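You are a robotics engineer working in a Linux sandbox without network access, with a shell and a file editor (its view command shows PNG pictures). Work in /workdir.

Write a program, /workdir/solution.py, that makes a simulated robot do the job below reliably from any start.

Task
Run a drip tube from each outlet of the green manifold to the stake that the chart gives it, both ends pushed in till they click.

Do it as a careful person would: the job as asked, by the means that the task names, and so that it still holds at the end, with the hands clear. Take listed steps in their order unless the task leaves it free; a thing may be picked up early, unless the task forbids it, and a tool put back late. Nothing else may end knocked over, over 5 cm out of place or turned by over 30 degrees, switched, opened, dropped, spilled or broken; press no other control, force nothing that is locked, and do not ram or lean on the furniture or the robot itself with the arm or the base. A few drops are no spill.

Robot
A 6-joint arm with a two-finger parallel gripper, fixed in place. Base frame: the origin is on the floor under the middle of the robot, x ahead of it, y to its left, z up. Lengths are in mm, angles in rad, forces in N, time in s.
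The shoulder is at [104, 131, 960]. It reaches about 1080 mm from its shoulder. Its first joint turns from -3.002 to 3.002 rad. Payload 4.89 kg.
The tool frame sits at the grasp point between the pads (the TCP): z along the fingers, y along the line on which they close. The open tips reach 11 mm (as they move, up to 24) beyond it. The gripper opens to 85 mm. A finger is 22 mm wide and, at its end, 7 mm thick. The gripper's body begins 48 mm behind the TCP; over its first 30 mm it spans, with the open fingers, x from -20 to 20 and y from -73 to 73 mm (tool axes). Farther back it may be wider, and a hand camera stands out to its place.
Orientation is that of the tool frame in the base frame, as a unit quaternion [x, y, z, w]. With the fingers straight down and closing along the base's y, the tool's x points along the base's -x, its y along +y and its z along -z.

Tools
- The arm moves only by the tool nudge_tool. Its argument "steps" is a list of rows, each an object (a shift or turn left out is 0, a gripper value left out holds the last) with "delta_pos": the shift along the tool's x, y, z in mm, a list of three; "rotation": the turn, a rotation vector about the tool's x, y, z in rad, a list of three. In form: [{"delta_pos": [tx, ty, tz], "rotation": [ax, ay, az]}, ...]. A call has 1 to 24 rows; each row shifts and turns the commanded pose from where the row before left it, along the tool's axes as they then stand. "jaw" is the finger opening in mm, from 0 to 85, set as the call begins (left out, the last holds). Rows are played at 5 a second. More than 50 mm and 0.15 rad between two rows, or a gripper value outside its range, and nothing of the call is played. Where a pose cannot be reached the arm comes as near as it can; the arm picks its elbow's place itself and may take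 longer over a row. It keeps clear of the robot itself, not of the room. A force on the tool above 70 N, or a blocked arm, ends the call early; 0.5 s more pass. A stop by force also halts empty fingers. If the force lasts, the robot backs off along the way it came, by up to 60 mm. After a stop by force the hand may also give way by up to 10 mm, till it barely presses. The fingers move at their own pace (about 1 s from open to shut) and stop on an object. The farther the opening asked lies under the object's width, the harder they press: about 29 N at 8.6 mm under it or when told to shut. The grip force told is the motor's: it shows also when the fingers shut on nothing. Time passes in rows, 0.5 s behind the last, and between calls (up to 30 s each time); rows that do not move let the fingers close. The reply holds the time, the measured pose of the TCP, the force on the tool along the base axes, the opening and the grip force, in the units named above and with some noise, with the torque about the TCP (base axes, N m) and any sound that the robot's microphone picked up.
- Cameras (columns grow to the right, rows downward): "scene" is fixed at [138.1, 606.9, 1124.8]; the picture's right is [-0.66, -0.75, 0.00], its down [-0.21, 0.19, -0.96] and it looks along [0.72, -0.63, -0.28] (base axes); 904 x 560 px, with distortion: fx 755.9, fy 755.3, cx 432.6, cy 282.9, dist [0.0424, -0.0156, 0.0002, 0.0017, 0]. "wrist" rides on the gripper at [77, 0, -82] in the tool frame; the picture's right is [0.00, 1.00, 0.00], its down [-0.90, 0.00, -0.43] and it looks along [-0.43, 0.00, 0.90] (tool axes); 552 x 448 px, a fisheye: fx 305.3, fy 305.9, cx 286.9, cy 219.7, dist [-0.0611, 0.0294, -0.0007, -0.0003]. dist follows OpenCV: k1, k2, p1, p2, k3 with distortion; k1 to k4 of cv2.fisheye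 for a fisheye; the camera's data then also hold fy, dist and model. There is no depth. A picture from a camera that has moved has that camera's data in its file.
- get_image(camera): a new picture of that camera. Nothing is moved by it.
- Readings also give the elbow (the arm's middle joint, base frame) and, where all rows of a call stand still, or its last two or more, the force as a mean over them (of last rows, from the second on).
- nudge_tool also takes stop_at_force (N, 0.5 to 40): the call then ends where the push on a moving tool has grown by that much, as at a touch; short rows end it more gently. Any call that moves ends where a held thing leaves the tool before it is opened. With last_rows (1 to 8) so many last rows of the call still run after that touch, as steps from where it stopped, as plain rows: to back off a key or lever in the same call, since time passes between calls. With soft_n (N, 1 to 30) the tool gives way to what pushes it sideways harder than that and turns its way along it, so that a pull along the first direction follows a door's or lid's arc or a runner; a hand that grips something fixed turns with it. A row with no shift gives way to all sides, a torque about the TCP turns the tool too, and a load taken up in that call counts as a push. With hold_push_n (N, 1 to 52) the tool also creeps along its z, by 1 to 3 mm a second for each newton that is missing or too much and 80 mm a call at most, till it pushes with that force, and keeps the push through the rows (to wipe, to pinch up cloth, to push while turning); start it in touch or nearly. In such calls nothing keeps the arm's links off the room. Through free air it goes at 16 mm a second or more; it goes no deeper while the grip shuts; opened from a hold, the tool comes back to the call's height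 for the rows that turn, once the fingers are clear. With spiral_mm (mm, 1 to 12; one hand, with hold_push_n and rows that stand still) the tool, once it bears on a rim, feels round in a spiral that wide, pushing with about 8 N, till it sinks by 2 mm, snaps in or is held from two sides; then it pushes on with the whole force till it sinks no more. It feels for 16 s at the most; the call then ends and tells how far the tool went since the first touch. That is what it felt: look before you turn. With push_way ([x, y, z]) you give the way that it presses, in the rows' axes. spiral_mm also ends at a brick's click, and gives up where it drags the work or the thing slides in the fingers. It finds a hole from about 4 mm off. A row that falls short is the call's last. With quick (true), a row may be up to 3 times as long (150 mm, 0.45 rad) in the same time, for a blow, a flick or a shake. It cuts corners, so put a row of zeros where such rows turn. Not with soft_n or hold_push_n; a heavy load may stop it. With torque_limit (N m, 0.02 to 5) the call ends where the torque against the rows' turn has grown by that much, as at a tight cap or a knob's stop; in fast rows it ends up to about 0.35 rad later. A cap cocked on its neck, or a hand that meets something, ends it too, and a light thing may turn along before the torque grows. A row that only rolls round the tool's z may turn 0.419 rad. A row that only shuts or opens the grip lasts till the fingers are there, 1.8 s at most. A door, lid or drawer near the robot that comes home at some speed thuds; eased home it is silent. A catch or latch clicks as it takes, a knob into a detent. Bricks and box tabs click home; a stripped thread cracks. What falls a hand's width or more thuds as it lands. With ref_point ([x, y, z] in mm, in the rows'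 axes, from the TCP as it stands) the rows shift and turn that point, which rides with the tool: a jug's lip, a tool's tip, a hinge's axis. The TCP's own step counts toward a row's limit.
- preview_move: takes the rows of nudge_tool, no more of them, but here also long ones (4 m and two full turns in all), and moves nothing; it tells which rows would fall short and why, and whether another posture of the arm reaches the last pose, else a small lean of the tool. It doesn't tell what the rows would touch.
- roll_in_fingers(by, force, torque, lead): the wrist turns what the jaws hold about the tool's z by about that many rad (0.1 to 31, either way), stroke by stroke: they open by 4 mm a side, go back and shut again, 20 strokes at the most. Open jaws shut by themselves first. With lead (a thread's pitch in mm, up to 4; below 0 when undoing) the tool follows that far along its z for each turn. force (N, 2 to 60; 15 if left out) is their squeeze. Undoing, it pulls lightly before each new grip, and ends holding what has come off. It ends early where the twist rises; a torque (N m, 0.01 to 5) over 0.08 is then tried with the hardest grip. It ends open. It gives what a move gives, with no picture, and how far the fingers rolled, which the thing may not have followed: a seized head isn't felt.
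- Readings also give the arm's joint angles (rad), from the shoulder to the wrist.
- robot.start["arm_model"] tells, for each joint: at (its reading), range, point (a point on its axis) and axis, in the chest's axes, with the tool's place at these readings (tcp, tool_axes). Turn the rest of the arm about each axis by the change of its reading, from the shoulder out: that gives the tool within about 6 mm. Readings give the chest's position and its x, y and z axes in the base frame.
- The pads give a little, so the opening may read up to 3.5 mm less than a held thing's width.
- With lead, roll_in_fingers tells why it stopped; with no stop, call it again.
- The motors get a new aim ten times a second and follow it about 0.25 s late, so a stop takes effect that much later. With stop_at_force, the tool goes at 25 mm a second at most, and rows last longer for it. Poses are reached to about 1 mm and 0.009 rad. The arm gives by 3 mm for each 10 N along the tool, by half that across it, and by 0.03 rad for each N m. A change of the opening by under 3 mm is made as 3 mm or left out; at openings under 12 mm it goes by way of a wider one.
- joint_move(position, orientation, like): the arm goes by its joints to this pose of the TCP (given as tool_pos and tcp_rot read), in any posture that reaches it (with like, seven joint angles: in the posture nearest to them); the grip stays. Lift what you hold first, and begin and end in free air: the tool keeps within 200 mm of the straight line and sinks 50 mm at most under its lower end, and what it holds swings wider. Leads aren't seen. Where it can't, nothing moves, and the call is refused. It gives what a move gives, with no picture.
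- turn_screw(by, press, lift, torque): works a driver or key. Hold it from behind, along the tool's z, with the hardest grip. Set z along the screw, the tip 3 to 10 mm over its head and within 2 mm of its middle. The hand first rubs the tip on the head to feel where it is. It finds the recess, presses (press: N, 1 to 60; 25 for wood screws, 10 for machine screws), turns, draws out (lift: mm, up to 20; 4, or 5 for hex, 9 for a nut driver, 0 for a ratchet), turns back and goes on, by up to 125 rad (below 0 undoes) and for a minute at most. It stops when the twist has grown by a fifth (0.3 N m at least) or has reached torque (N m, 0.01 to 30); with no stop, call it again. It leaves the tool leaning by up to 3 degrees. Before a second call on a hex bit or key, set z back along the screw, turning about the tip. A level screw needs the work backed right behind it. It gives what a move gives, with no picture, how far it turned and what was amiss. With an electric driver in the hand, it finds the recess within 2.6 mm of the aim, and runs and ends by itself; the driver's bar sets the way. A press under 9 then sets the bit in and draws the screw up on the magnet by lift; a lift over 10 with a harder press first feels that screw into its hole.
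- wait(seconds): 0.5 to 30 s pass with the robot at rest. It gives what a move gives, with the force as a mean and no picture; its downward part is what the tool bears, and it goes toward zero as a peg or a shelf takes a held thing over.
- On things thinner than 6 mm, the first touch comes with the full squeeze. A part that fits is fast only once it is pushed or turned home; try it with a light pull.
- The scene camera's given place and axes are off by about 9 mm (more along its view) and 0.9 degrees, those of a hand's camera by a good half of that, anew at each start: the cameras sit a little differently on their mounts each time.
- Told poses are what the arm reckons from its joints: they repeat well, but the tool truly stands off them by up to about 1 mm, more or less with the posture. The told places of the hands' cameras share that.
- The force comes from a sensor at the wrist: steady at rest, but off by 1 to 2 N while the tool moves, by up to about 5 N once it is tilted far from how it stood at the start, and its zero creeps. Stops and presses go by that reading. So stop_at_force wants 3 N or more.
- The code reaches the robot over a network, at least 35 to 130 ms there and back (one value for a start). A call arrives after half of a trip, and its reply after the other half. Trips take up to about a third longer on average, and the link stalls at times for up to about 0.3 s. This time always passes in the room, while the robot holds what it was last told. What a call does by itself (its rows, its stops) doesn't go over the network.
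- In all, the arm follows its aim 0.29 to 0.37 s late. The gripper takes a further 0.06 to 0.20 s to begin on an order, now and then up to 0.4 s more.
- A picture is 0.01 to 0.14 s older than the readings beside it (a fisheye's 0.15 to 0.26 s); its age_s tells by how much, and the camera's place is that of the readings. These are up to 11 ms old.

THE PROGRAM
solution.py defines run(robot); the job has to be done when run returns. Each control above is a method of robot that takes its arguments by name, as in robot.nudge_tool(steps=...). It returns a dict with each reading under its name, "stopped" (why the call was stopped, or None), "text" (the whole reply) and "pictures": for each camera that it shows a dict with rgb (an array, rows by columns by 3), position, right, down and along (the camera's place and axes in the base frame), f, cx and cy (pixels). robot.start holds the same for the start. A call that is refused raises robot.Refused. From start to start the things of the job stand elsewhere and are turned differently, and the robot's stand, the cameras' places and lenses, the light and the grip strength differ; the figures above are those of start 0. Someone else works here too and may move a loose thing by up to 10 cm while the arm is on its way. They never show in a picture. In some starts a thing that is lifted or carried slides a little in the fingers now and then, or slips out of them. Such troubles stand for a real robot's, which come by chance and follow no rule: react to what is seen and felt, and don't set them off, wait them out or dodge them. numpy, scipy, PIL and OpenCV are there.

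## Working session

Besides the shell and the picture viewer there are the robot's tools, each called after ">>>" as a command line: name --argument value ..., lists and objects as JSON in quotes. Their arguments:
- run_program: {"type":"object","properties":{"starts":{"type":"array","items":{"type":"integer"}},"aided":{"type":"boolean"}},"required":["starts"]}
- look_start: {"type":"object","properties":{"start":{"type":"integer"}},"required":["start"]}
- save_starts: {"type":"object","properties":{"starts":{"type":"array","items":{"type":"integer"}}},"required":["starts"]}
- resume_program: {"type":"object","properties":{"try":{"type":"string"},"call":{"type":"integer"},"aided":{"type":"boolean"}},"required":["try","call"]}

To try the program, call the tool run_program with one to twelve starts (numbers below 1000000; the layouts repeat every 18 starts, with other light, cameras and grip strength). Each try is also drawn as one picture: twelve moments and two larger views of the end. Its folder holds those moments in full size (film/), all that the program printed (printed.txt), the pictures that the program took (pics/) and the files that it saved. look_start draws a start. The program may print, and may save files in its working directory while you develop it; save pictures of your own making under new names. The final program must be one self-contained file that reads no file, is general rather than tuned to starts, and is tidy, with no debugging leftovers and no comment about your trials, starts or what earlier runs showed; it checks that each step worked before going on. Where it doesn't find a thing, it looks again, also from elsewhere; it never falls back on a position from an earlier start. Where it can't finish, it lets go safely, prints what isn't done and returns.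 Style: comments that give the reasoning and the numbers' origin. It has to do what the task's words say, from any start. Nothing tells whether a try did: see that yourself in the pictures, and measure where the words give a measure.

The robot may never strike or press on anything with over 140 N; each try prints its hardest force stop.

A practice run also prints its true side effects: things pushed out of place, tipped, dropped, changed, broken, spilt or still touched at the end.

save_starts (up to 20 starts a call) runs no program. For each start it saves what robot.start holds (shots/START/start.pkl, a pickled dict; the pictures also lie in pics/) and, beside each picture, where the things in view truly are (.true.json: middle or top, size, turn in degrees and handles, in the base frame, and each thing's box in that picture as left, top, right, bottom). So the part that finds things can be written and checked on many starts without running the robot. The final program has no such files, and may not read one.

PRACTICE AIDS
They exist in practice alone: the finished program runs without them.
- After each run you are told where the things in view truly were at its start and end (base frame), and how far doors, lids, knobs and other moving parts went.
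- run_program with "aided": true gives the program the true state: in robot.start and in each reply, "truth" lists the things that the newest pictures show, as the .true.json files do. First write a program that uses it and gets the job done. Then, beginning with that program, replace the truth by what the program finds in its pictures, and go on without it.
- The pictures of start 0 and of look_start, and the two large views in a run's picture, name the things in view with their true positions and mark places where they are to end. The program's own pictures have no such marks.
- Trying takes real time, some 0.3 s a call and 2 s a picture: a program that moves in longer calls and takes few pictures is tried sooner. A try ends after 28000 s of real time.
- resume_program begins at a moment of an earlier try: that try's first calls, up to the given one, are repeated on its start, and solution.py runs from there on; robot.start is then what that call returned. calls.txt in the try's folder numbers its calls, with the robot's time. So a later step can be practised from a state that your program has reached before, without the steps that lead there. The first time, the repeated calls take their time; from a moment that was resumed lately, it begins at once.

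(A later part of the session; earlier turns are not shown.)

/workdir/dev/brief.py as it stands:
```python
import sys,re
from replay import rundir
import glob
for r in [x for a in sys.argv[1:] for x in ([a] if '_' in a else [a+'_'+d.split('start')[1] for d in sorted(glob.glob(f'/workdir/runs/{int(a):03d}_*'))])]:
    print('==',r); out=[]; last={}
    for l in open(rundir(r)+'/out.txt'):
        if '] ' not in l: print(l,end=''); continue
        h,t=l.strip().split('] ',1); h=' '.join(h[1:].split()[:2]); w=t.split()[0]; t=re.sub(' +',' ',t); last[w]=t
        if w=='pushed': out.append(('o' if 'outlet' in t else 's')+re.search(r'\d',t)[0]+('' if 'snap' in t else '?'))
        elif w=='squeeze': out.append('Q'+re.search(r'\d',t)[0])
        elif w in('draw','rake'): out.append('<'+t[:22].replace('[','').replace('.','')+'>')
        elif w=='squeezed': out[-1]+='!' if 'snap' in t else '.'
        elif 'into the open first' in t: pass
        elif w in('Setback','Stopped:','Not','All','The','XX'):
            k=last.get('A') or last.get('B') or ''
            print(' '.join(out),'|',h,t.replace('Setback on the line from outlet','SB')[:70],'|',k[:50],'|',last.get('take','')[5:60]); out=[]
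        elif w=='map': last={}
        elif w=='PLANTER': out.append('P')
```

```bash
cd /workdir/dev; sed -i "s/'PLANTER','is_open?'/'XX'/; s/        elif w=='map': last={}/        elif w=='map': last={}\n        elif w=='PLANTER': out.append('P')/" brief.py; python3 brief.py 39 | cut -c1-200
```

```text
== 39_18
o4 s4 o1 s1 o2 s2? o3 s3 o5 s5 o6 s6 Q2! | c735 p157 All lines are run, and every end has clicked. |  | 
== 39_19
o4 s4 o1 s1? o2 s2? o3 s3? o5 s5? o6 s6 Q1! Q2! Q3! Q5! | c888 p169 All lines are run, and every end has clicked. |  | 
== 39_2
o4 s4 o1 s1? <draw 9 35  -90 -193> o2 s2? o3 s3? o5 s5? o6 s6? Q1! Q2! Q3! Q5! Q6! | c980 p181 All lines are run, and every end has clicked. |  | 
== 39_20
 | c68 p26 SB 4: the connector has slid in the fingers. | A [-96. 307. 6.] [ -31. -131. 6.] 85 0 wait 3 [3,  | True 12.8 [0.04 0. 1.01] tilt 14 roll 0 collar -18.75
o4 s4 o1 s1? o2 s2? <draw 0 0  -75 -221 > o3 s3? o5 s5? o6 s6? P | c789 p166 The tube has come out of the stake of line 6. |  | 
s6? P | c856 p178 The tube has come out of the stake of line 6. |  | 
s6? P | c923 p190 The tube has come out of the stake of line 6. |  | 
s6? P | c996 p202 The tube has come out of the stake of line 6. |  | 
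s6? P | c1067 p214 The tube has come out of the stake of line 6. |  | 
s6? | c1139 p225 Not done: no tube has clicked into the stake of line 1, the stake of l |  | 
== 39_23
o4 s4 o1 s1 o2 s2? o3 s3? <draw 27 107 -180 56> <draw 24 67 -213 112> o5 s5? o6 s6? Q2! Q3! Q5! Q6! | c838 p185 All lines are run, and every end has clicked. |  | 
== 39_24
 | c61 p25 SB 4: the connector slipped out of the fingers. | A [-50. 342. 6.] [-152. -101. 6.] 80 0 wait 3 [3,  | True 12.9 [0.11 0. 2.32] tilt 14 roll -5 collar -19.0
 | c95 p34 SB 4: the connector has slid in the fingers. | A [ -89. -215. 6.] [-101. 242. 6.] 84 0 wait 3 [3, | True 12.9 [0.1 0. 0.81] tilt 14 roll 0 collar -17.75
o4 s4? o1 s1? o2 s2? <draw 0 0  -44 -143 > o3 s3? o5 s5? | c703 p155 SB 6: the fingers did not get hold of one thing alone. | A [-221. 222. 6.] None 147 0 wait 1 [1] | True 0.0 [-2.39 -0. 11.58] tilt 
 | c730 p163 SB 6: the connector sits badly in the fingers. | A [-226. 226. 6.] None 348 0 wait 1 [1] | True 12.9 [-3.21 -0. 3.7 ] tilt 3 roll 0 collar -20.25
<draw 66 75 -227 284> | c757 p171 SB 6: the fingers did not get hold of one thing alone. | A [-186. 255. 16.] None 171 44 wait 0 [0, 0] | False 0.0 [ 2.26 -0. -1.35] tilt 19 roll 0 collar None
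<draw 65 99 -113 31 > | c782 p179 SB 6: the tube is caught. | A [-67. -56. 6.] None 321 44 wait 0 [0, 0] | True 3.9 [ 2.17 -0. 0.54] tilt 5 roll 0 collar None
<draw 39 35 -208 269> | c847 p196 SB 6: the connector has slid in the fingers. | A [-171. 324. 12.] [-124. 13. 6.] -137 0 wait 1 [1 | True 12.9 [ 1.07 -0. -2.42] tilt 4 roll 0 collar -21.75
o6 s6? P | c993 p223 The tube has come out of the stake of line 6. |  | 
s6? P | c1065 p235 The tube has come out of the stake of line 6. |  | 
s6? P | c1135 p247 The tube has come out of the stake of line 6. |  | 
 | c1135 p247 Not done: no tube has clicked into the stake of line 4, the stake of l |  | 
== 39_47
o4 s4? | c186 p46 SB 1: the tube is caught. | A [-174. -196. 6.] [-74. 241. 6.] 67 0 wait 2 [2,  | True 12.7 [ 1.14 -0. 2.31] tilt 4 roll 0 collar -18.0
o1 s1? o2 s2? o3 s3 o5 s5 o6 s6? Q4! Q1! Q2! Q6! | c846 p177 All lines are run, and every end has clicked. |  | 
== 39_50
o4 s4? o1 s1? P | c271 p65 The tube has come out of the stake of line 1. |  | 
 | c271 p65 The tube has come out of the stake of line 4. |  | 
s4? P | c341 p77 The tube has come out of the stake of line 4. |  | 
s4? P | c417 p89 The tube has come out of the stake of line 4. |  | 
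s4? P | c489 p101 The tube has come out of the stake of line 4. |  | 
s4? P | c556 p113 The tube has come out of the stake of line 4. |  | 
<draw 11 35  1 213 6> <rake 10 -239 309 9> s4? P | c685 p142 The tube has come out of the stake of line 4. |  | 
<draw 12 35  6 203 6> s4? P | c778 p162 The tube has come out of the stake of line 4. |  | 
<draw 9 35  29 212 6> <draw 127 59 -211 250> | c816 p173 SB 4: the fingers did not get hold of one thing alone. | B (array([-218., 307., 6.]), 96) [ 2.72 3.25 47.77 | True 6.5 [-0.97 0. 0.91] tilt 4 r
s4? P | c905 p190 The tube has come out of the stake of line 4. |  | 
<draw 31 59 -214 249> | c936 p200 SB 4: the connector is no longer where it was seen. | B (array([112., 200., -21.]), 2) [ 5.02 28.02 28.6 | 
<draw 91 203 -183 113> | c977 p215 SB 4: the connector is no longer where it was seen. | B (array([113., 199., -22.]), 2) [ 8.83 24.34 41.2 | 
<draw 13 51  36 208 > <rake 10 -226 311 6> <rake 10 -286 290 1> | c1065 p246 Not done: no tube has clicked into the stake of line 4, the stake of l |  | 
```

```bash
cd /workdir/dev && wc -l src/*.py && cat src/10_head.py && cat src/20_arm.py
```

```text
   83 src/10_head.py
  149 src/20_arm.py
  257 src/30_view.py
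  153 src/40_connector.py
  196 src/50_bench.py
  167 src/60_eyes.py
  622 src/70_job.py
 1627 total
"""Run a drip tube from each outlet of the manifold to the stake that the chart gives it.

Lengths are in mm, angles in rad and forces in N. Positions are in the base frame.
"""
import copy
import itertools

import cv2
import numpy as np
from scipy import ndimage
from scipy.optimize import least_squares, linear_sum_assignment
from scipy.spatial.transform import Rotation

DEG = np.pi / 180
UP = np.array([0.0, 0.0, 1.0])

# Nominal sizes of the parts, measured in pictures. They differ by some percent, so they
# only guide searches and set clearances; whatever has to fit is measured on the spot.
LINES = 6
OUTLET_PITCH, OUTLET_HEIGHT = 36.0, 40.0
STAKE_HALF = 13.0
TUBE_LENGTH = 428.0
# A connector along its axis, from the middle of its body: collar, body and barb.
COLLAR_END, BODY_HALF, BARB_TIP = -19.0, 11.0, 23.0
COLLAR_RADIUS, BODY_RADIUS, BARB_RADIUS, TUBE_RADIUS = 3.7, 6.5, 2.3, 2.5
BARB = BARB_TIP - BODY_HALF
# This deep in a hole, the barb is past the first of its two ridges and stays by itself.
FIRST_RIDGE = 5.8
# From the rear face of a connector that is in so far to the back of the stake's head.
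SPAN = BODY_HALF + BARB_TIP - FIRST_RIDGE + 2 * STAKE_HALF

# The hand, measured in pictures: where the nearly shut fingers end along the tool's z, half
# their width, and the opening with which a connector is taken. Opened to SPAN they are shorter.
FINGER_END, FINGER_HALF, JAW_OPEN, SPAN_FINGER_END = 23.4, 11.0, 22.0, 19.3
# Its outline at that opening: height over the fingertips, front x, rear x, half span along y.
HAND = np.array([(0, -11, 11, 19), (7, -11, 11, 24), (36, -11, 11, 25), (46, -14, 14, 43), (85, -19, 19, 64),
                 (101, -19, 19, 64), (103, -56, 100, 64), (150, -56, 100, 50)], float)
# The hand camera's place in the tool frame and its lean toward the fingers, from the robot's data.
CAMERA, CAMERA_LEAN = np.array([77.0, 0.0, -82.0]), np.arcsin(0.43)
# The arm gives this many mm for each N of a level push.
GIVE = 0.3
# With the TCP this high over the bench, the fingertips clear the stakes (115) and their plants.
TRAVEL_HEIGHT = 165.0
# A tube that hangs from the fingers ends this far under the TCP.
HANGING = TUBE_LENGTH + 57


class Trouble(Exception):
    """A step did not work out."""


def ahead(heading):
    """Level unit vector along a heading."""
    return np.array([np.cos(heading), np.sin(heading), 0.0])


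def left(heading):
    """Level unit vector to the left of a heading."""
    return ahead(heading + np.pi / 2)


def frame(heading):
    """Rows: ahead, left and up."""
    return np.array([ahead(heading), left(heading), UP])


def grid(*ranges):
    """All combinations of the values, as an array of points."""
    return np.stack(np.meshgrid(*ranges, indexing="ij"), -1).squeeze().astype(float)


def heading_of(vector):
    return np.arctan2(vector[1], vector[0])


def wrap(angle):
    return (angle + np.pi) % (2 * np.pi) - np.pi


def norm(vectors):
    return np.linalg.norm(vectors, axis=-1)


# ---------------------------------------------------------------------------- the arm

class Pose:
    """A pose of the tool. The hand faces along `heading`, its camera behind it; `tilt` swings
    the fingertips forward from straight down, and `roll` swings them to the left."""

    def __init__(self, position, heading, tilt=0.0, roll=0.0):
        self.position = np.array(position, float)
        self.heading, self.tilt, self.roll = heading, tilt, roll
        turn = Rotation.from_euler("ZXY", [heading, roll, -tilt])
        self.axes = turn.as_matrix() * [-1, 1, -1]

    @classmethod
    def of_axes(cls, position, axes):
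        heading, roll, back = Rotation.from_matrix(axes * [-1, 1, -1]).as_euler("ZXY")
        return cls(position, heading, -back, roll)

    @classmethod
    def read(cls, reading):
        return cls.of_axes(reading["tool_pos"], Rotation.from_quat(reading["tcp_rot"]).as_matrix())

    def turned(self, pivot, rotation_vector):
        turn = Rotation.from_rotvec(rotation_vector).as_matrix()
        return Pose.of_axes(pivot + turn @ (self.position - pivot), turn @ self.axes)

    def at(self, position):
        return Pose(position, self.heading, self.tilt, self.roll)

    def shifted(self, shift):
        return self.at(self.position + shift)

    def at_height(self, z):
        return self.at([*self.position[:2], z])

    def carrying(self, tool_point):
        """The pose that brings this point of the tool, not the TCP, to the position."""
        return self.shifted(-self.axes @ tool_point)

    def point(self, tool_points):
        return self.position + np.asarray(tool_points) @ self.axes.T


class Arm:
    """Turns poses into rows of nudge_tool. Rows count from the commanded pose, which no
    reading tells, so it is kept here as `aim`."""

    STILL = {"delta_pos": [0, 0, 0]}

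    def __init__(self, robot):
        self.robot = robot
        self.reading = robot.start
        self.aim = Pose.read(robot.start)
        self.heard = ""
        model = robot.start["arm_model"]
        point, axis = np.array(model["point"]), np.array(model["axis"])
        self.shoulder = point[0] + robot.start["chest position"]
        self.hand_length = (model["tcp"] - point[5]) @ axis[6]
        self.wrist_length = abs((point[6] - point[5]) @ axis[5])
        self.side_offset = (point[5] - point[0]) @ axis[1]
        self.length = norm(np.cross(point[[3, 4]] - point[[1, 3]], axis[1])).sum()
        self.turn_limit = model["range"][6][1]

    @property
    def pose(self):
        return Pose.read(self.reading)

    @property
    def opening(self):
        return self.reading["opening"]

    @property
    def force(self):
        return np.array(self.reading.get("mean force", self.reading["contact_force"]))

    def _plane(self, pose):
        """The wrist's middle as seen from the shoulder, and the heading of the arm's plane."""
        wrist = pose.position - self.hand_length * pose.axes[:, 2] - self.shoulder
        return wrist, heading_of(wrist) - np.arcsin(min(1, self.side_offset / norm(wrist[:2])))

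    def spare_reach(self, pose):
        """By how much upper arm and forearm are short of being stretched straight."""
        wrist, plane = self._plane(pose)
        link = np.cross(pose.axes[:, 2], left(plane))
        return self.length - norm(wrist - self.wrist_length * link / norm(link))

    def can_approach(self, pose):
        """Whether the hand can come to a pose from 80 mm back along its fingers."""
        return self.spare_reach(pose) > 8 and self.spare_reach(pose.carrying([0, 0, 80])) > 4

    def within_reach(self, pose, spare=10):
        """The pose, drawn back toward the shoulder if the arm is too short for it."""
        while self.spare_reach(pose) < spare:
            pose = pose.shifted(-ahead(heading_of(pose.position - self.shoulder)))
        return pose

    def heading_toward(self, pose, side):
        """The pose's heading as near as the last joint allows. Pointing back at the robot, the hand
        keeps to the given side, since the way round by the other would coil a plugged tube."""
        plane = self._plane(pose)[1]
        turn = wrap(pose.heading - plane - side * 45 * DEG) + side * 45 * DEG
        return plane + np.clip(turn, 0.2 - self.turn_limit, self.turn_limit - 0.2)

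    def _angles(self, pose):
        """Heading, tilt and roll, the heading counted so that the last joint stays in range."""
        plane = self._plane(pose)[1]
        limit = self.turn_limit - 0.05
        return np.array([plane + np.clip(wrap(pose.heading - plane), -limit, limit), pose.tilt, pose.roll])

    def move(self, *way, step=48.0, turn_step=0.145, rest=0, **options):
        """Go straight from pose to pose and stand for `rest` rows. False if stopped or out of reach."""
        poses = [self.aim]
        for goal in way:
            start, a, b = poses[-1].position, self._angles(poses[-1]), self._angles(goal)
            turn = np.abs(b - a).sum()
            count = int(max(1, np.ceil(norm(goal.position - start) / step), np.ceil(turn / turn_step)))
            for t in np.arange(1, count + 1) / count:
                poses.append(Pose(start + t * (goal.position - start), *(a + t * (b - a))))
        rows = [{"delta_pos": ((q.position - p.position) @ p.axes).tolist(),
                 "rotation": Rotation.from_matrix(p.axes.T @ q.axes).as_rotvec().round(7).tolist()}
                for p, q in zip(poses, poses[1:])] + [self.STILL] * rest
        for first in range(0, len(rows), 24):
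            self.reading = self.robot.nudge_tool(steps=rows[first:first + 24], **options)
            self.heard += self.reading.get("heard", "")
            self.aim = poses[min(first + 24, len(poses) - 1)]
            stopped = self.reading["stopped"]
            astray = "out of reach" in self.reading["text"] or not np.allclose(self.pose.axes, self.aim.axes, atol=0.1)
            if stopped or astray:
                turned = astray or "measured one" in stopped or not np.allclose(poses[0].axes, self.aim.axes, atol=1e-4)
                self.aim = self.pose if turned else self.aim.at(self.pose.position)
                return False
        # Each pose is reached with a scatter under 1 mm, which is averaged; more is a real offset.
        error = self.pose.position - self.aim.position
        if "hold_push_n" in options:
            self.aim = self.aim.shifted(error)
        elif way and norm(self.force) < 4:
            self.aim = self.aim.shifted(error * (1.0 if norm(error) > 2.5 else 0.25))
        return True

    def glide(self, goal, rows, arch=0.0):
        """Go over an arch with a smooth start and stop, so that a hanging tube does not swing."""
        start, a, b = self.aim.position, self._angles(self.aim), self._angles(goal)
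        return self.move(*(Pose(start + t * (goal.position - start) + 4 * t * (1 - t) * arch * UP, *(a + t * (b - a)))
                           for t in (1 - np.cos(np.linspace(0, np.pi, rows + 1)[1:])) / 2))

    def grip(self, jaw):
        """Set the opening and wait for the fingers, which take 5 rows from open to shut."""
        self.move(rest=2 + int(abs(self.opening - jaw) / 17), jaw=jaw)
```

```bash
cd /workdir/dev && sed -n 1,420p src/70_job.py
```

```text
# ---------------------------------------------------------------------------- the job

def seat(tilt):
    """Where the middle of a held connector belongs, in the tool frame: the fingertips' rear
    corner 0.7 mm over the bench as it is picked up, their front corner 5 mm behind its face."""
    along, up = np.array([-np.cos(tilt), 0, np.sin(tilt)]), np.array([-np.sin(tilt), 0, -np.cos(tilt)])
    return (along * (along @ [-FINGER_HALF, 0, FINGER_END] + 5 - BODY_HALF)
            + up * (up @ [FINGER_HALF, 0, FINGER_END] + BODY_RADIUS - 0.7))


class Grasp:
    """A connector in the fingers: where it lay, the hand's tilt against it, and its points in the tool frame."""

    def __init__(self, connector, pose, view):
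        self.origin = connector
        self.tilt = pose.tilt - connector.pitch
        self.axis = np.array([-np.cos(self.tilt), 0, np.sin(self.tilt)])
        self.middle = (connector.position - pose.position) @ pose.axes * [1, 0, 1]
        self.tip = self.middle + BARB_TIP * self.axis
        self.firm = self.tilt < 33 * DEG and norm(self.middle - seat(self.tilt)) < 3.5
        self.collar = self.find_collar(pose, view)

    def find_collar(self, pose, view):
        """Where along the axis the black tube gives way to the grey collar, in the hand's picture.
        There the light grows by a tenth or more from sample to sample; None if a loop hides it."""
        along = COLLAR_END + np.arange(-10, 8, 0.25)
        strip = self.middle + grid(along, np.linspace(-1, 1, 9)) @ [self.axis, [0, 1, 0]] - [0, 0, TUBE_RADIUS]
        blue = view.sample(pose.point(strip))[..., 2].mean(1)
        rise = ndimage.gaussian_filter1d(blue, 2, order=1)
        return along[rise.argmax()] if rise.max() > 0.08 * blue[rise.argmax()] else None

    def slid(self, pose, view):
        """How far the connector has slid back in the fingers since its collar was first seen."""
        collar = self.find_collar(pose, view)
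        self.collar = self.collar or collar
        return self.collar - collar if collar else 0.0

    def at_port(self, port, *offset, roll=0.0):
        """The pose that holds the connector in line with a port, its tip at an offset from it."""
        return Pose(port.point(*offset), port.heading, self.tilt, roll).carrying(self.tip)


class Push:
    """Feeds a held connector into a port, a step at a time. `aim` is the commanded offset of its
    tip from the port; `depth` and `force` are as measured after the last step.

    The barb's first ridge takes up to 16 N and its second up to 35 N; going slowly and twisting to
    and fro saves two thirds. The manifold is screwed down, but a planter may slide from 5 N on."""

    def __init__(self, arm, bench, grasp, port):
        self.arm, self.grasp, self.port = arm, grasp, port
        self.idle, self.aim = arm.force, np.zeros(3)
        self.depth = self.force = 0.0
        twist = 20 if port in bench.stakes else 12
        self.rolls = [roll for roll in np.arange(-twist, twist + 1, 2) * DEG
                      if roll == 0 or (arm.spare_reach(grasp.at_port(port, 20, roll=roll)) > 3
                                       and bench.hand_room(grasp.at_port(port, 8, roll=roll)) > 3)]
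        self.log = []  # DEV
        arm.heard = ""

    @property
    def clicked(self):
        return "snap" in self.arm.heard

    def pose(self, roll=0.0):
        return self.grasp.at_port(self.port, *self.aim, roll=roll)

    def step(self, by, twisting=False, **options):
        arm, axes = self.arm, frame(self.port.heading)
        self.aim[0] += by
        way = (self.rolls[0], 0, self.rolls[-1], 0) if twisting else (0,)
        arm.move(*map(self.pose, way), turn_step=0.06, rest=3, **options)
        if arm.opening < 2 * BODY_RADIUS - 3:
            raise Trouble("the connector was pushed out of the fingers")
        self.depth = (arm.pose.point(self.grasp.tip) - self.port.position) @ axes[0]
        self.force, *across = axes @ (self.idle - arm.force)
        self.log.append((round(self.aim[0], 1), int(twisting), *(axes @ (arm.pose.point(self.grasp.tip) - self.port.position)).round(1), *(axes @ (self.idle - arm.force)).round(1)))  # DEV
        # The hand yields to the hole, which lines the barb up.
        self.aim[1:] -= np.clip(0.15 * np.array(across), -0.5, 0.5) * (self.force > 2 or self.depth > 3)

    def home(self):
        """Push until the barb clicks or sticks. On the rim, under 2 mm deep, it soon gives up."""
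        twists, self.depth = 0, 0.0
        while not self.clicked and twists < (24 if self.depth > 2 else 3) and self.depth < BARB + 8:
            twisting = self.force > 22
            longest = 0.7 if twisting else 1.0 if self.force > 18 else 2.0
            self.step(np.clip(GIVE * (36 - self.force), -0.5, longest), twisting)
            twists += twisting

    def past_first_ridge(self, slid):
        """Twist the barb in with as little force as it takes. Past the first ridge the force
        drops to nothing, and 2 mm on it rises again at the second."""
        twists, passed = 0, False
        while self.force < 2.5 and self.depth - slid < 4.5:
            self.step(0.8, step=0.25)
        while not self.clicked and twists < (20 if self.depth > 2 else 5) and self.depth - slid < FIRST_RIDGE + 3:
            self.step(np.clip(GIVE * (3.5 + 0.5 * twists - self.force), -0.5, 0.7), True)
            twists += 1
            passed |= self.force < 1 and self.depth - slid > 4.5
            if passed and self.force > 3 and self.depth - slid > FIRST_RIDGE + 1:
                break

    def creep_home(self, slid):
        """Go on slowly, which takes the second ridge unless the planter slides away first. Twisting
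        would make the planter creep, so it is kept for the last of the way."""
        while not self.clicked and FIRST_RIDGE < self.depth - slid < BARB + 2 and self.force < 25:
            self.step(1.0, self.depth - slid > BARB - 0.5, step=0.25)

    def eased(self):
        """End the push, and return the pose that takes the force off."""
        if self.clicked:
            # The click comes up to a millimetre before the shoulder meets the face.
            self.step(max(0, self.depth + 2.5 - self.aim[0]))
        self.aim[0] -= GIVE * self.force
        self.force = 0.0
        return self.pose()


class Job:
    """Each round begins with a new look at the bench and plugs in one end. After a mishap
    the hand lays down what it holds, and the next round goes on from what it then sees."""

    def __init__(self, robot):
        self.arm = Arm(robot)
        self.eyes = Surveyor(robot, self.arm)
        self.bench = self.snapshot = None
        self.lines = []
        self.grasp = None       # what the hand holds,
        self.spot = None        # and where it lays that down if it has to
        self.bystanders = []    # the other tubes' connectors, when the current tube was taken
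        self.attempts = []      # where the hand has reached since an end last went in

    def unfinished(self):
        """The lines still to do. Those that lack only a squeeze come last, since a planter that
        the fingers have shifted slides more easily than before."""
        return sorted((line for line in self.lines if not all(port.clicked for port in line)),
                      key=lambda line: all(port.plugged for port in line))

    def work(self):
        lines = self.eyes.survey()
        bench = self.bench = self.eyes.bench
        # One side first, so that the other side's connectors stay uncovered, and the inner
        # stakes first, so that each further tube's free end lands outside the finished ones.
        self.lines = sorted(lines, key=lambda line: (-bench.side(line[1]), abs(bench.local(line[1].position)[1])))
        self.do_rounds()

    def do_rounds(self):
        setbacks = 0
        for _ in range(8 * LINES):
            self.take_stock()
            lines = self.unfinished()
            if setbacks >= 7:
                lines = [line for line in lines if all(port.plugged for port in line)]
            if not lines or setbacks == 9:
                break
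            if self.arm.reading["time"] > 3000: break  # DEV
            outlet, stake = lines[0]
            try:
                if outlet.plugged and stake.plugged:
                    for outlet, stake in lines:
                        self.squeeze(stake)
                        self.let_go()
                elif outlet.plugged or stake.plugged:
                    self.finish_line(outlet, stake)
                else:
                    self.begin_line(outlet, stake)
                setbacks = 0
            except Trouble as trouble:
                print(f"Setback on the line from {outlet.name}: {trouble}.")
                setbacks += 1
            self.let_go()

    def take_stock(self):
        """Look over the bench, and check that the planters and the plugged ends are in place."""
        bench = self.bench
        self.snapshot = Snapshot(bench, self.eyes.sweep(-150))
        print("map", self.arm.heard, [(*bench.local(c.position).round().astype(int), round(wrap(c.heading - bench.heading) / DEG), round(c.match, 2)) for c in self.snapshot.loose])  # DEV
        doubtful = {port for port in bench.outlets + bench.stakes
                    if port.plugged and not self.snapshot.has_tube(Connector.seated(port), 8)}
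        for side in (1, -1):
            if doubtful.intersection(bench.planter(side)) or not self.snapshot.shows(bench.planter(side)):
                print("PLANTER", side)  # DEV
                self.check_plugs(bench.planter(side), self.eyes.follow_planter(side))
        if doubtful.intersection(bench.outlets):
            self.check_plugs(bench.outlets, self.eyes.look_down(bench.middle, 250, bench.heading, 25 * DEG))

    def check_plugs(self, ports, view):
        for port in ports:
            if port.plugged and view.shows_open(port):
                print(f"The tube has come out of {port.name}.")
                port.plugged = port.clicked = False

    def begin_line(self, outlet, stake):
        connector, far_end, rivals = self.choose_tube()
        side = self.bench.side(stake)
        self.spot = self.open_spot(connector.position, self.snapshot.course(connector)[-1].position, rivals)
        if rivals:
            return self.draw_out(self.inspect(connector), side)
        self.bystanders = [c for c in self.snapshot.loose if c not in (connector, far_end)]
        landing = self.landing_spot(outlet, side)
        fallback = self.open_spot(landing.point(-TUBE_LENGTH), landing.position, 0)
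        self.take(connector, outlet, side)
        self.lift_clear(far_end.position if far_end else connector.point(-TUBE_LENGTH))
        self.lay(outlet, landing)
        self.spot = fallback
        self.plug(outlet)

    def finish_line(self, outlet, stake):
        plugged, free = (outlet, stake) if outlet.plugged else (stake, outlet)
        side = np.sign((free.position - plugged.position) @ left(self.bench.heading))
        connector = self.far_end(plugged)
        self.spot = self.landing_spot(plugged, side)
        self.take(connector, free, side)
        if free is stake:
            self.sight_socket(stake, side)
        else:
            self.carry(self.grasp.at_port(outlet, -40, 0, 45), 20, 60)
        self.plug(free)

    # ---- choosing

    def lasts(self, connector):
        """How many more lines can be run before a loop covers a connector; below 0 if one does."""
        first = next((k for k, line in enumerate(self.lines) if self.bench.covers(line, connector.position)), LINES)
        return first - sum(outlet.plugged and stake.plugged for outlet, stake in self.lines)

    def attempts_at(self, connector):
        return sum(norm(connector.position - place) < 15 for place in self.attempts)

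    def choose_tube(self):
        """A connector, its tube's far end, and how many other tubes can't wait either.

        A tube can wait until loops cover both of its ends. Of the tubes that can go first without
        another one waiting too long, the easiest is chosen."""
        if not self.snapshot.loose:
            self.look_over_edge()
        loose = self.snapshot.loose
        if not loose:
            raise Trouble("no loose tube is in sight")
        partners = self.snapshot.pair(loose)
        loose = [c for c in loose if partners[c] or c.match > 0.85] or loose
        poses = {c: self.grasp_pose(c, 0) for c in loose}
        tubes = {c: frozenset({c, partners[c] or c}) for c in loose}
        waits = {tube: max([0] + [self.lasts(end) for end in tube if poses[end]]) for tube in tubes.values()}
        due = next((wait for turn, wait in enumerate(sorted(waits.values())) if wait <= turn), LINES)

        def cost(c):
            # In the unit of crowding. What was laid down last lies on top, where others would hook it.
            depth, _, height = self.bench.local(c.position)
            easy = self.is_easy(c, poses[c])
            effort = 2 * self.snapshot.crowding(c, poses[c]) + 7 * abs(poses[c].roll) / DEG if easy else 150 + self.best_hold(c)[0]
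            return (effort + 200 * self.attempts_at(c) + 100 * (partners[c] is None) + 500 * max(0, 0.88 - c.match)
                    + 4 * abs(height - BODY_RADIUS) + 700 * (waits[tubes[c]] > due) + 25 * waits[tubes[c]] - 0.1 * depth
                    - 200 * (self.spot is not None and norm(c.position - self.spot.position) < 40))

        best = min(loose, key=cost)
        print("A", self.bench.local(best.position).round(), partners[best] and self.bench.local(partners[best].position).round(), round(cost(best)), poses[best] and self.snapshot.crowding(best, poses[best]), "wait", waits[tubes[best]], sorted(waits.values()))  # DEV
        urgent = [tube for tube, wait in waits.items() if wait == 0]
        return best, partners[best], len(urgent) - 1 if tubes[best] in urgent and len(self.attempts) < 3 else 0

    def far_end(self, port):
        """The loose end of the tube in a port. It has one, and hardly one that lay still while it was laid."""
        for look_again in (False, True):
            if look_again:
                self.look_over_edge()
            seated, loose = Connector.seated(port), self.snapshot.loose
            doubts = [12 * any(norm(c.position - other.position) < 8 for other in self.bystanders) for c in loose]
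            end = self.snapshot.pair([seated] + loose, [7] + doubts)[seated]
            print("B", end and (self.bench.local(end.position).round(), round(wrap(end.heading - self.bench.heading) / DEG)), np.sort(self.snapshot.trace(seated, loose) + doubts)[:3])  # DEV
            if end:
                return end
        raise Trouble("the tube's loose end is not in sight")

    def look_over_edge(self):
        self.snapshot = Snapshot(self.bench, self.snapshot.views + self.eyes.sweep(self.bench.edge - 50))

    def lying(self, depth, aside, turn):
        return Connector(self.bench.place([depth, aside, BODY_RADIUS]), self.bench.heading + turn)

    def clutter(self, spot, spread):
        """How much is in the way within `spread` of a spot. A tube across it makes about 30."""
        area = grid(range(-30 - spread, 20 + spread, 3), range(-22 - spread // 2, 23 + spread // 2, 3), range(-4, 50, 4))
        return (self.snapshot.taken(spot.position + area @ frame(spot.heading)).any(-1).sum()
                + 8 * max(0, 85 + spread - self.bench.room(spot.position)))

    def landing_spot(self, port, side):
        """Where the far end of a tube in a port lies at ease, well inside the bench's edge."""
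        aside = self.bench.local(port.position)[1] + side * 330
        spots = [self.lying(self.bench.edge + margin, aside, side * 90 * DEG) for margin in (120, 135, 105, 150, 90, 75)]
        return min(spots, key=lambda spot: self.clutter(spot, 30) // 8)

    def open_spot(self, end, anchor, lasting):
        """A clear place near a tube's end that stays uncovered for so many lines. The tube should
        be pulled there, away from `anchor`, as a push might send its other end over the bench's edge."""
        way = np.sign((end - anchor) @ left(self.bench.heading))

        def cost(spot):
            pushed = norm(end - anchor) - norm(spot.position - anchor)
            return (self.clutter(spot, 6) + 0.1 * norm(spot.position - end) + 0.4 * max(0, pushed)
                    + 100 * (self.lasts(spot) < lasting)
                    + 300 * (self.arm.spare_reach(Pose(spot.position, spot.heading)) < 25))

        return min((self.lying(depth, aside, way * 90 * DEG) for depth in range(-110, self.bench.edge + 70, -20)
                    for aside in range(-440, 441, 40)), key=cost)

    def tilt_for(self, position, heading, rolls=(0,)):
        """The least tilt that brings a connector in the fingers to a place."""
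        for tilt in np.arange(4, 30) * DEG:
            if all(self.arm.spare_reach(Pose(position, heading, tilt, r).carrying(seat(tilt))) > 12 for r in rolls):
                break
        return tilt

    def grasp_pose(self, connector, tilt):
        """The most upright pose, from this tilt on, that takes a connector and touches nothing else."""
        if not self.bench.supports(connector.position):
            return None
        pitch = connector.pitch
        for roll, more in sorted(itertools.product(range(-20, 21, 5), range(0, 31, 10)), key=lambda a: 3 * abs(a[0]) + a[1]):
            lean = np.clip(max(tilt, 4 * DEG) + pitch, -50 * DEG, 40 * DEG) + more * DEG
            pose = Pose(connector.position, connector.heading, lean, roll * DEG).carrying(seat(lean - pitch))
            if self.arm.can_approach(pose) and self.bench.hand_room(pose, JAW_OPEN - 4 * bool(roll)) > (2 if roll else 3):
                return pose
        return None

    def is_easy(self, connector, pose):
        """Whether a pose promises a grasp that is good for plugging. Much tilted, only the pads'
        corners bear, and a connector that the bench doesn't back squirts out under them."""
        return (pose is not None and abs(pose.roll) < 11 * DEG and self.attempts_at(connector) < 2
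                and (connector.pitch > -12 * DEG or pose.tilt - connector.pitch < 20 * DEG)
                and self.snapshot.crowding(connector, pose) < 36)

    def best_hold(self, connector):
        """Where a connector or its tube can be gripped somehow: a cost, the hold and the pose."""
        best = 300, None, None
        for hold in [connector] + self.snapshot.course(connector):
            # What is propped up gives way under the hand, so the fingers reach 12 mm past it.
            hold = copy.copy(hold)
            hold.position = hold.position - np.clip(hold.position[2] - self.bench.top - BODY_RADIUS, -4, 12) * UP
            cost = 0.25 * abs(hold.behind) + 40 * abs(hold.pitch) + 120 * self.attempts_at(hold)
            pose = cost < best[0] and self.grasp_pose(hold, 0)
            # Rolled farther, one finger would pass over a tube.
            if pose and not (hold.behind and abs(pose.roll) > 6 * DEG):
                cost += 2 * self.snapshot.crowding(hold, pose)
                best = min(best, (cost, hold, pose), key=lambda choice: choice[0])
        return best

    # ---- handling

    def inspect(self, connector):
        try:
            return self.eyes.inspect(connector)
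        except Trouble:
            self.attempts.append(connector.position)
            raise

    def take(self, connector, port, side):
        """Pick a connector up by its body, the hand tilted enough to reach the port with it."""
        connector = self.inspect(connector)
        pose = self.grasp_pose(connector, self.tilt_for(port.point(-5), port.heading, (-12 * DEG, 12 * DEG)))
        if not self.is_easy(connector, pose):
            self.draw_out(connector, side)
            raise Trouble("the connector has to be moved into the open first")
        self.close_on(connector, pose, side)
        if not self.grasp.firm or self.arm.spare_reach(self.grasp.at_port(port, BARB + 5)) < 5:
            raise Trouble("the connector sits badly in the fingers")

    def draw_out(self, connector, side):
        """Get any hold on a connector or its tube, so that letting go moves it to `spot`."""
        cost, hold, pose = self.best_hold(connector)
        if hold is None:
            return self.rake(connector)
        print("draw", round(cost), round(hold.behind), self.bench.local(hold.position).round())  # DEV
        self.close_on(hold, pose, side)

    def rake(self, connector):
        """Draw a tube away from a wall with the shut fingers, which lean in and get behind it as
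        far as there is room. Their lower edge is 7.5 mm beside the tool's axis."""
        arm, bench, holds = self.arm, self.bench, [connector] + self.snapshot.course(connector)
        for behind, hold, roll in itertools.product((10, 7, 4, 1), sorted(holds, key=self.attempts_at), (25, 32, 40)):
            side = np.sign(left(hold.heading) @ ahead(bench.heading))
            inward = side * left(hold.heading)
            pose = Pose(hold.position + behind * inward, hold.heading, 0, side * roll * DEG).at_height(bench.top + 1)
            pose = pose.carrying([0, -side * 7.5, FINGER_END])
            if arm.can_approach(pose) and min(bench.hand_room(pose.shifted(up * UP), 0) for up in (0, 15)) > 2:
                print("rake", behind, bench.local(hold.position).round(), roll)  # DEV
                self.attempts.append(hold.position)
                self.come_down(pose.shifted(15 * UP), 0)
                arm.move(pose, step=1, stop_at_force=4)
                self.eyes.look()  # DEV
                arm.move(arm.aim.shifted(0.5 * UP - 60 * inward), step=4, stop_at_force=7)
                print("raked", bench.local(arm.pose.point([0, -side * 7.5, FINGER_END])), arm.reading["stopped"])  # DEV
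                self.eyes.look()  # DEV
                arm.move(arm.aim.carrying([0, 0, 25]), step=12)
                return
        raise Trouble("there is no room for the hand at the tube")

    def come_down(self, pose, jaw):
        """Bring the hand to a pose from above, the last of the way along its fingers."""
        arm, above = self.arm, pose.carrying([0, 0, 80])
        high = arm.within_reach(above.at_height(max(above.position[2], self.bench.top + TRAVEL_HEIGHT)))
        if not (arm.move(high, jaw=jaw)
                and arm.move(above, pose.carrying([0, 0, 45]), step=20) and arm.move(pose, step=5, stop_at_force=6)):
            raise Trouble("the hand was stopped on its way down")

    def close_on(self, hold, pose, side):
        """Grip a connector or a stretch of tube, and lift it."""
        arm, top, width = self.arm, self.bench.top, 2 * hold.radius
        self.attempts.append(hold.position)
        middle = (hold.position - pose.position) @ pose.axes
        pose = Pose(hold.position, arm.heading_toward(pose, side), pose.tilt, pose.roll).carrying(middle)
        # A leaning hand gets deeper the less it is open.
        self.come_down(pose.carrying([0, 0, 9 + 12 * abs(pose.roll)]), max(width + 5, 13) if pose.roll else JAW_OPEN)
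        # The bench's height is felt: the fingertips touch it and come up again by 1 mm.
        arm.move(pose.carrying([0, 0, -3]), step=1, stop_at_force=4)
        touched = bool(arm.reading["stopped"])  # DEV
        arm.move(arm.aim.carrying([0, 0, 1]))
        arm.grip(0)
        grasp = Grasp(hold, arm.pose, self.eyes.look())
        print("take", touched, arm.opening, grasp.middle - seat(grasp.tilt), "tilt", round(grasp.tilt / DEG), "roll", round(pose.roll / DEG), "collar", grasp.collar)  # DEV
```

```bash
cd /workdir/dev && sed -n 420,622p src/70_job.py
```

```text
        print("take", touched, arm.opening, grasp.middle - seat(grasp.tilt), "tilt", round(grasp.tilt / DEG), "roll", round(pose.roll / DEG), "collar", grasp.collar)  # DEV
        if not -3 < arm.opening - width < 1.2:
            raise Trouble("the fingers did not get hold of one thing alone")
        self.grasp = grasp
        # Among loops, the hand leaves all the way as it came.
        lifted = arm.within_reach(arm.aim.carrying([0, 0, 115 if self.lasts(hold) < 0 else 30]))
        if not arm.move(lifted, lifted.at_height(max(lifted.position[2], top + 55)), stop_at_force=5):
            self.spot = None
            raise Trouble("the tube is caught")

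    def check_hold(self):
        if self.arm.opening < 2 * BODY_RADIUS - 3:
            raise Trouble("the connector slipped out of the fingers")

    def carry(self, goal, rows, arch=0.0):
        arrived = self.arm.glide(goal, rows, arch)
        self.check_hold()
        if not arrived:
            raise Trouble("the hand was stopped on its way")

    def lift_clear(self, far_end):
        """Peel the tube out of the heap until it hangs over its far end, above the loops. The barb points
        steeply up, as the tube is stiff. If it is caught, the pull ends before it drags a planter far."""
        depth, aside, _ = self.bench.local(far_end)
        place = [np.clip(depth, self.bench.edge + 140, -130), np.clip(aside, -250, 250), HANGING + 100]
        high = self.arm.within_reach(Pose(self.bench.place(place), self.bench.heading, 60 * DEG))
        free = self.arm.move(high, step=10, stop_at_force=6)
        print("lift", free, self.arm.opening, self.arm.force, self.arm.reading["stopped"])  # DEV
        self.eyes.robot.get_image(camera="scene")  # DEV
        self.check_hold()
        if not free:
            self.spot = None
            raise Trouble("the tube is caught")

    def lay(self, outlet, landing):
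        """Set the far end down at the landing spot and lay the tube from there to the outlet.
        That end hangs 35 mm behind the hand, and is dragged inward by 50 mm on the way."""
        bench = self.bench
        # Far to the robot's side the hand turns outward, which lengthens its reach.
        for beyond, turn in itertools.product(range(50, -100, -20), np.linspace(0, 0.5, 4)):
            heading = bench.heading + turn * wrap(landing.heading - bench.heading)
            over = Pose(landing.point(beyond) + 35 * ahead(heading), heading, 60 * DEG).at_height(bench.top + HANGING + 100)
            if self.arm.spare_reach(over) > 10:
                break
        print("landing", bench.local(landing.position), beyond, turn)  # DEV
        self.carry(over, 24)
        self.carry(over.at_height(bench.top + HANGING + 5), 10)
        self.eyes.robot.get_image(camera="scene")  # DEV
        self.carry(self.grasp.at_port(outlet, -40, 0, 45).shifted(-45 * ahead(landing.heading)), 24, 20)

    def sight_socket(self, stake, side):
        """Measure a planter anew, as every push shifts it. The camera looks under the raised fingers."""
        planter = self.bench.planter(self.bench.side(stake))
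        self.carry(Pose(stake.point(-25, -side * 35, 75), stake.heading, 33 * DEG).carrying(self.grasp.tip), 20, 30)
        view = self.eyes.look(self.arm.aim)
        pixels = {s: find_hole(view, s.position, s.heading, 18) for s in planter if not s.plugged}
        if pixels[stake] is None:
            self.let_go()
            self.eyes.follow_planter(self.bench.side(stake))
            raise Trouble("the planter has moved")
        move_planter(planter, {s: view.on_plane(pixel, s.position) for s, pixel in pixels.items() if pixel is not None})
        stake.position = view.on_plane(pixels[stake], stake.position)

    def plug(self, port):
        """Push the held connector in until it clicks; into a stake, at least until it holds."""
        arm, grasp, is_stake = self.arm, self.grasp, port in self.bench.stakes
        view = self.eyes.look(grasp.at_port(port, -17, 0, 30), grasp.at_port(port, -15), step=15)
        self.check_hold()
        pixel = find_hole(view, port.position, port.heading, 4)  # DEV
        print("before", port.name, grasp.slid(arm.pose, view), None if pixel is None else frame(port.heading) @ (view.on_plane(pixel, port.position) - port.position))  # DEV
        if abs(grasp.slid(arm.pose, view)) > 2:
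            arm.move(grasp.at_port(port, -17, 0, 80), step=15)
            raise Trouble("the connector has slid in the fingers")
        push, slid = Push(arm, self.bench, grasp, port), 0.0
        arm.move(grasp.at_port(port, -3), step=4)
        for _ in range(3):
            if is_stake:
                push.past_first_ridge(slid)
                # A planter that has slid holds less and less, so its free stakes are spared a second try.
                others = [stake for stake in self.bench.planter(self.bench.side(port)) if stake is not port]
                if all(s.plugged for s in others) or all(s.clicked for s in others if s.plugged):
                    push.creep_home(slid)
            else:
                push.home()
            view = self.eyes.look(push.eased())
            slid = grasp.slid(arm.pose, view)
            print("  log", push.log, "#", round(push.rolls[0] / DEG), round(push.rolls[-1] / DEG)); push.log = []  # DEV
            print("pushed", port.name, arm.heard, round(push.depth, 1), "slid", slid, push.aim, frame(port.heading) @ (push.idle - arm.force))  # DEV
            holds = push.depth - max(0, slid - 0.5) > FIRST_RIDGE + 0.5
            if push.clicked or (holds and is_stake):
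                port.plugged, port.clicked = True, push.clicked
                self.grasp, self.spot, self.attempts = None, None, []
                return
            if push.depth - slid < 2:
                break
            # In a hard push the fingers creep forward on the connector until they meet the port's face.
            if holds and slid > 1.5:
                push.aim[0] -= slid
                arm.grip(JAW_OPEN - 3)
                arm.move(push.pose())
                arm.grip(0)
        arm.move(*(grasp.at_port(port, depth, *push.aim[1:], roll=roll * DEG)
                   for depth, roll in ((6, 10), (2, -10), (-2, 0), (-17, 0))))
        arm.move(grasp.at_port(port, -17, 0, 80), step=15, stop_at_force=6)
        raise Trouble("the connector did not go in")

    def astride(self, rear, heading):
        """The pose with one finger at a half-seated connector's rear face, 3 mm beside its collar,
        and the other behind the stake's head. The hand leans as little as its reach allows.
        Leaning lifts the far finger, so the hand goes deeper, to keep 6 mm of that pad on the head."""
        side = -np.sign(self.bench.local(rear)[1])
        for lean in np.arange(8, 27) * DEG:
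            deeper = max(4, 6 + SPAN * np.sin(lean) - STAKE_HALF * np.cos(lean))
            corner = [FINGER_HALF + COLLAR_RADIUS + 3, side * SPAN / 2, SPAN_FINGER_END - deeper]
            pose = Pose(rear, heading + side * np.pi / 2, 0, -side * lean).carrying(corner)
            if self.arm.can_approach(pose):
                break
        return pose

    def squeeze(self, stake):
        """Press a stiff connector home between the fingers, so that the planter bears no push."""
        self.eyes.follow_planter(self.bench.side(stake))
        arm, heading = self.arm, stake.heading
        connector = Connector(stake.point(FIRST_RIDGE + 2 - BARB_TIP), heading)
        above = self.astride(connector.point(-BODY_HALF), heading).carrying([0, 0, 60])
        arm.move(above.at(arm.aim.position))
        view = self.eyes.look_at_bench(above, SPAN + 7)
        for _ in range(2):
            connector = fit_connector([view], connector, True, 3)
        rear = connector.point(-BODY_HALF)
        print("squeeze", stake.name, frame(heading) @ (rear - stake.position), round((connector.heading - heading) / DEG, 1), round(connector.match, 2), "lean", round(arm.aim.roll / DEG))  # DEV
        if connector.match < 0.7 or norm(rear - stake.point(-25)) > 12 or abs(wrap(connector.heading - heading)) > 20 * DEG:
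            raise Trouble("the connector was not found in its stake")
        beside = self.astride(rear, heading)
        if not arm.move(beside.carrying([0, 0, 25]), beside, step=4, rest=3, stop_at_force=4):
            raise Trouble("the hand met something on its way down")
        # The rear face stands out by only 2 mm, so the finger feels its way up to the collar.
        idle, across = arm.force, beside.axes[:, 0]
        for shift in np.arange(2.5, 7, 0.7):
            pose = beside.shifted(shift * across)
            arm.move(pose, rest=3)
            if (idle - arm.force) @ across > 2:
                break
        print("  felt", shift, frame(heading) @ (idle - arm.force))  # DEV
        self.eyes.look()  # DEV
        # Any grip is at its hardest 16 mm under the width. A weak one needs twisting as well,
        # about the line from the rear face to where the far pad bears on the head.
        arm.heard = ""
        arm.grip(SPAN - 4)
        arm.move(rest=8, jaw=SPAN - 16)
        line = SPAN * ahead(heading) + STAKE_HALF * (UP - across / 2)
        for _ in range(8):
            print("  squeezed", arm.opening, arm.reading["grip_force"], arm.heard, frame(heading) @ (idle - arm.force))  # DEV
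            self.eyes.look()  # DEV
            if "snap" in arm.heard or arm.opening < SPAN - 10 or arm.reading["stopped"]:
                break
            way = [pose.turned(rear, angle * DEG * line / norm(line)) for angle in (9, 18, 9, 0, -9, -18, -9, 0)]
            arm.move(*(twisted for twisted in way if arm.spare_reach(twisted) > 3), turn_step=0.06, rest=3)
        arm.move(beside, step=1, rest=2, jaw=SPAN + 3)
        stake.clicked = "snap" in arm.heard
        if not stake.clicked:
            raise Trouble("the connector did not click")

    def let_go(self):
        """Lay down whatever is held, open the fingers and take the hand up."""
        arm, grasp = self.arm, self.grasp
        if grasp and arm.opening > 2:
            # If the tube won't come along, it goes back to where it was.
            wanted = self.spot and Connector(self.spot.point(-grasp.origin.behind), self.spot.heading)
            for spot in filter(None, (wanted, grasp.origin)):
                tilt = np.clip(grasp.tilt, self.tilt_for(spot.position, spot.heading), 30 * DEG)
                pose = self.grasp_pose(spot, tilt) or Pose(spot.position, spot.heading, tilt)
                pose = pose.at(spot.position).carrying(grasp.middle)
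                height = np.clip(arm.aim.position[2] - pose.position[2], 35, 115)
                print("put down", self.bench.local(spot.position))  # DEV
                if arm.move(pose.carrying([0, 0, height]), step=10, stop_at_force=5):
                    arm.move(pose.carrying([0, 0, 2]), step=4, stop_at_force=5)
                    if spot is wanted:
                        self.attempts = [place for place in self.attempts if norm(place - self.spot.position) > 40]
                    break
        self.grasp = None
        if arm.opening < JAW_OPEN - 2:
            arm.grip(JAW_OPEN)
        if self.bench:
            below = self.bench.top + TRAVEL_HEIGHT - arm.aim.position[2]
            if below > 20:
                arm.move(arm.aim.carrying([0, 0, max(30, below - 60)]), step=15)
        self.eyes.rise()


def run(robot):
    job = Job(robot)
    robot_job.append(job)  # DEV
    try:
        job.work()
    except (Trouble, robot.Refused) as trouble:
        print(f"Stopped: {trouble}.")
        job.let_go()
    missing = [port.name for line in job.lines for port in line if not port.clicked]
    if missing or not job.lines:
        print("Not done: no tube has clicked into " + (", ".join(missing) or "any port") + ".")
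    else:
        print("All lines are run, and every end has clicked.")
```

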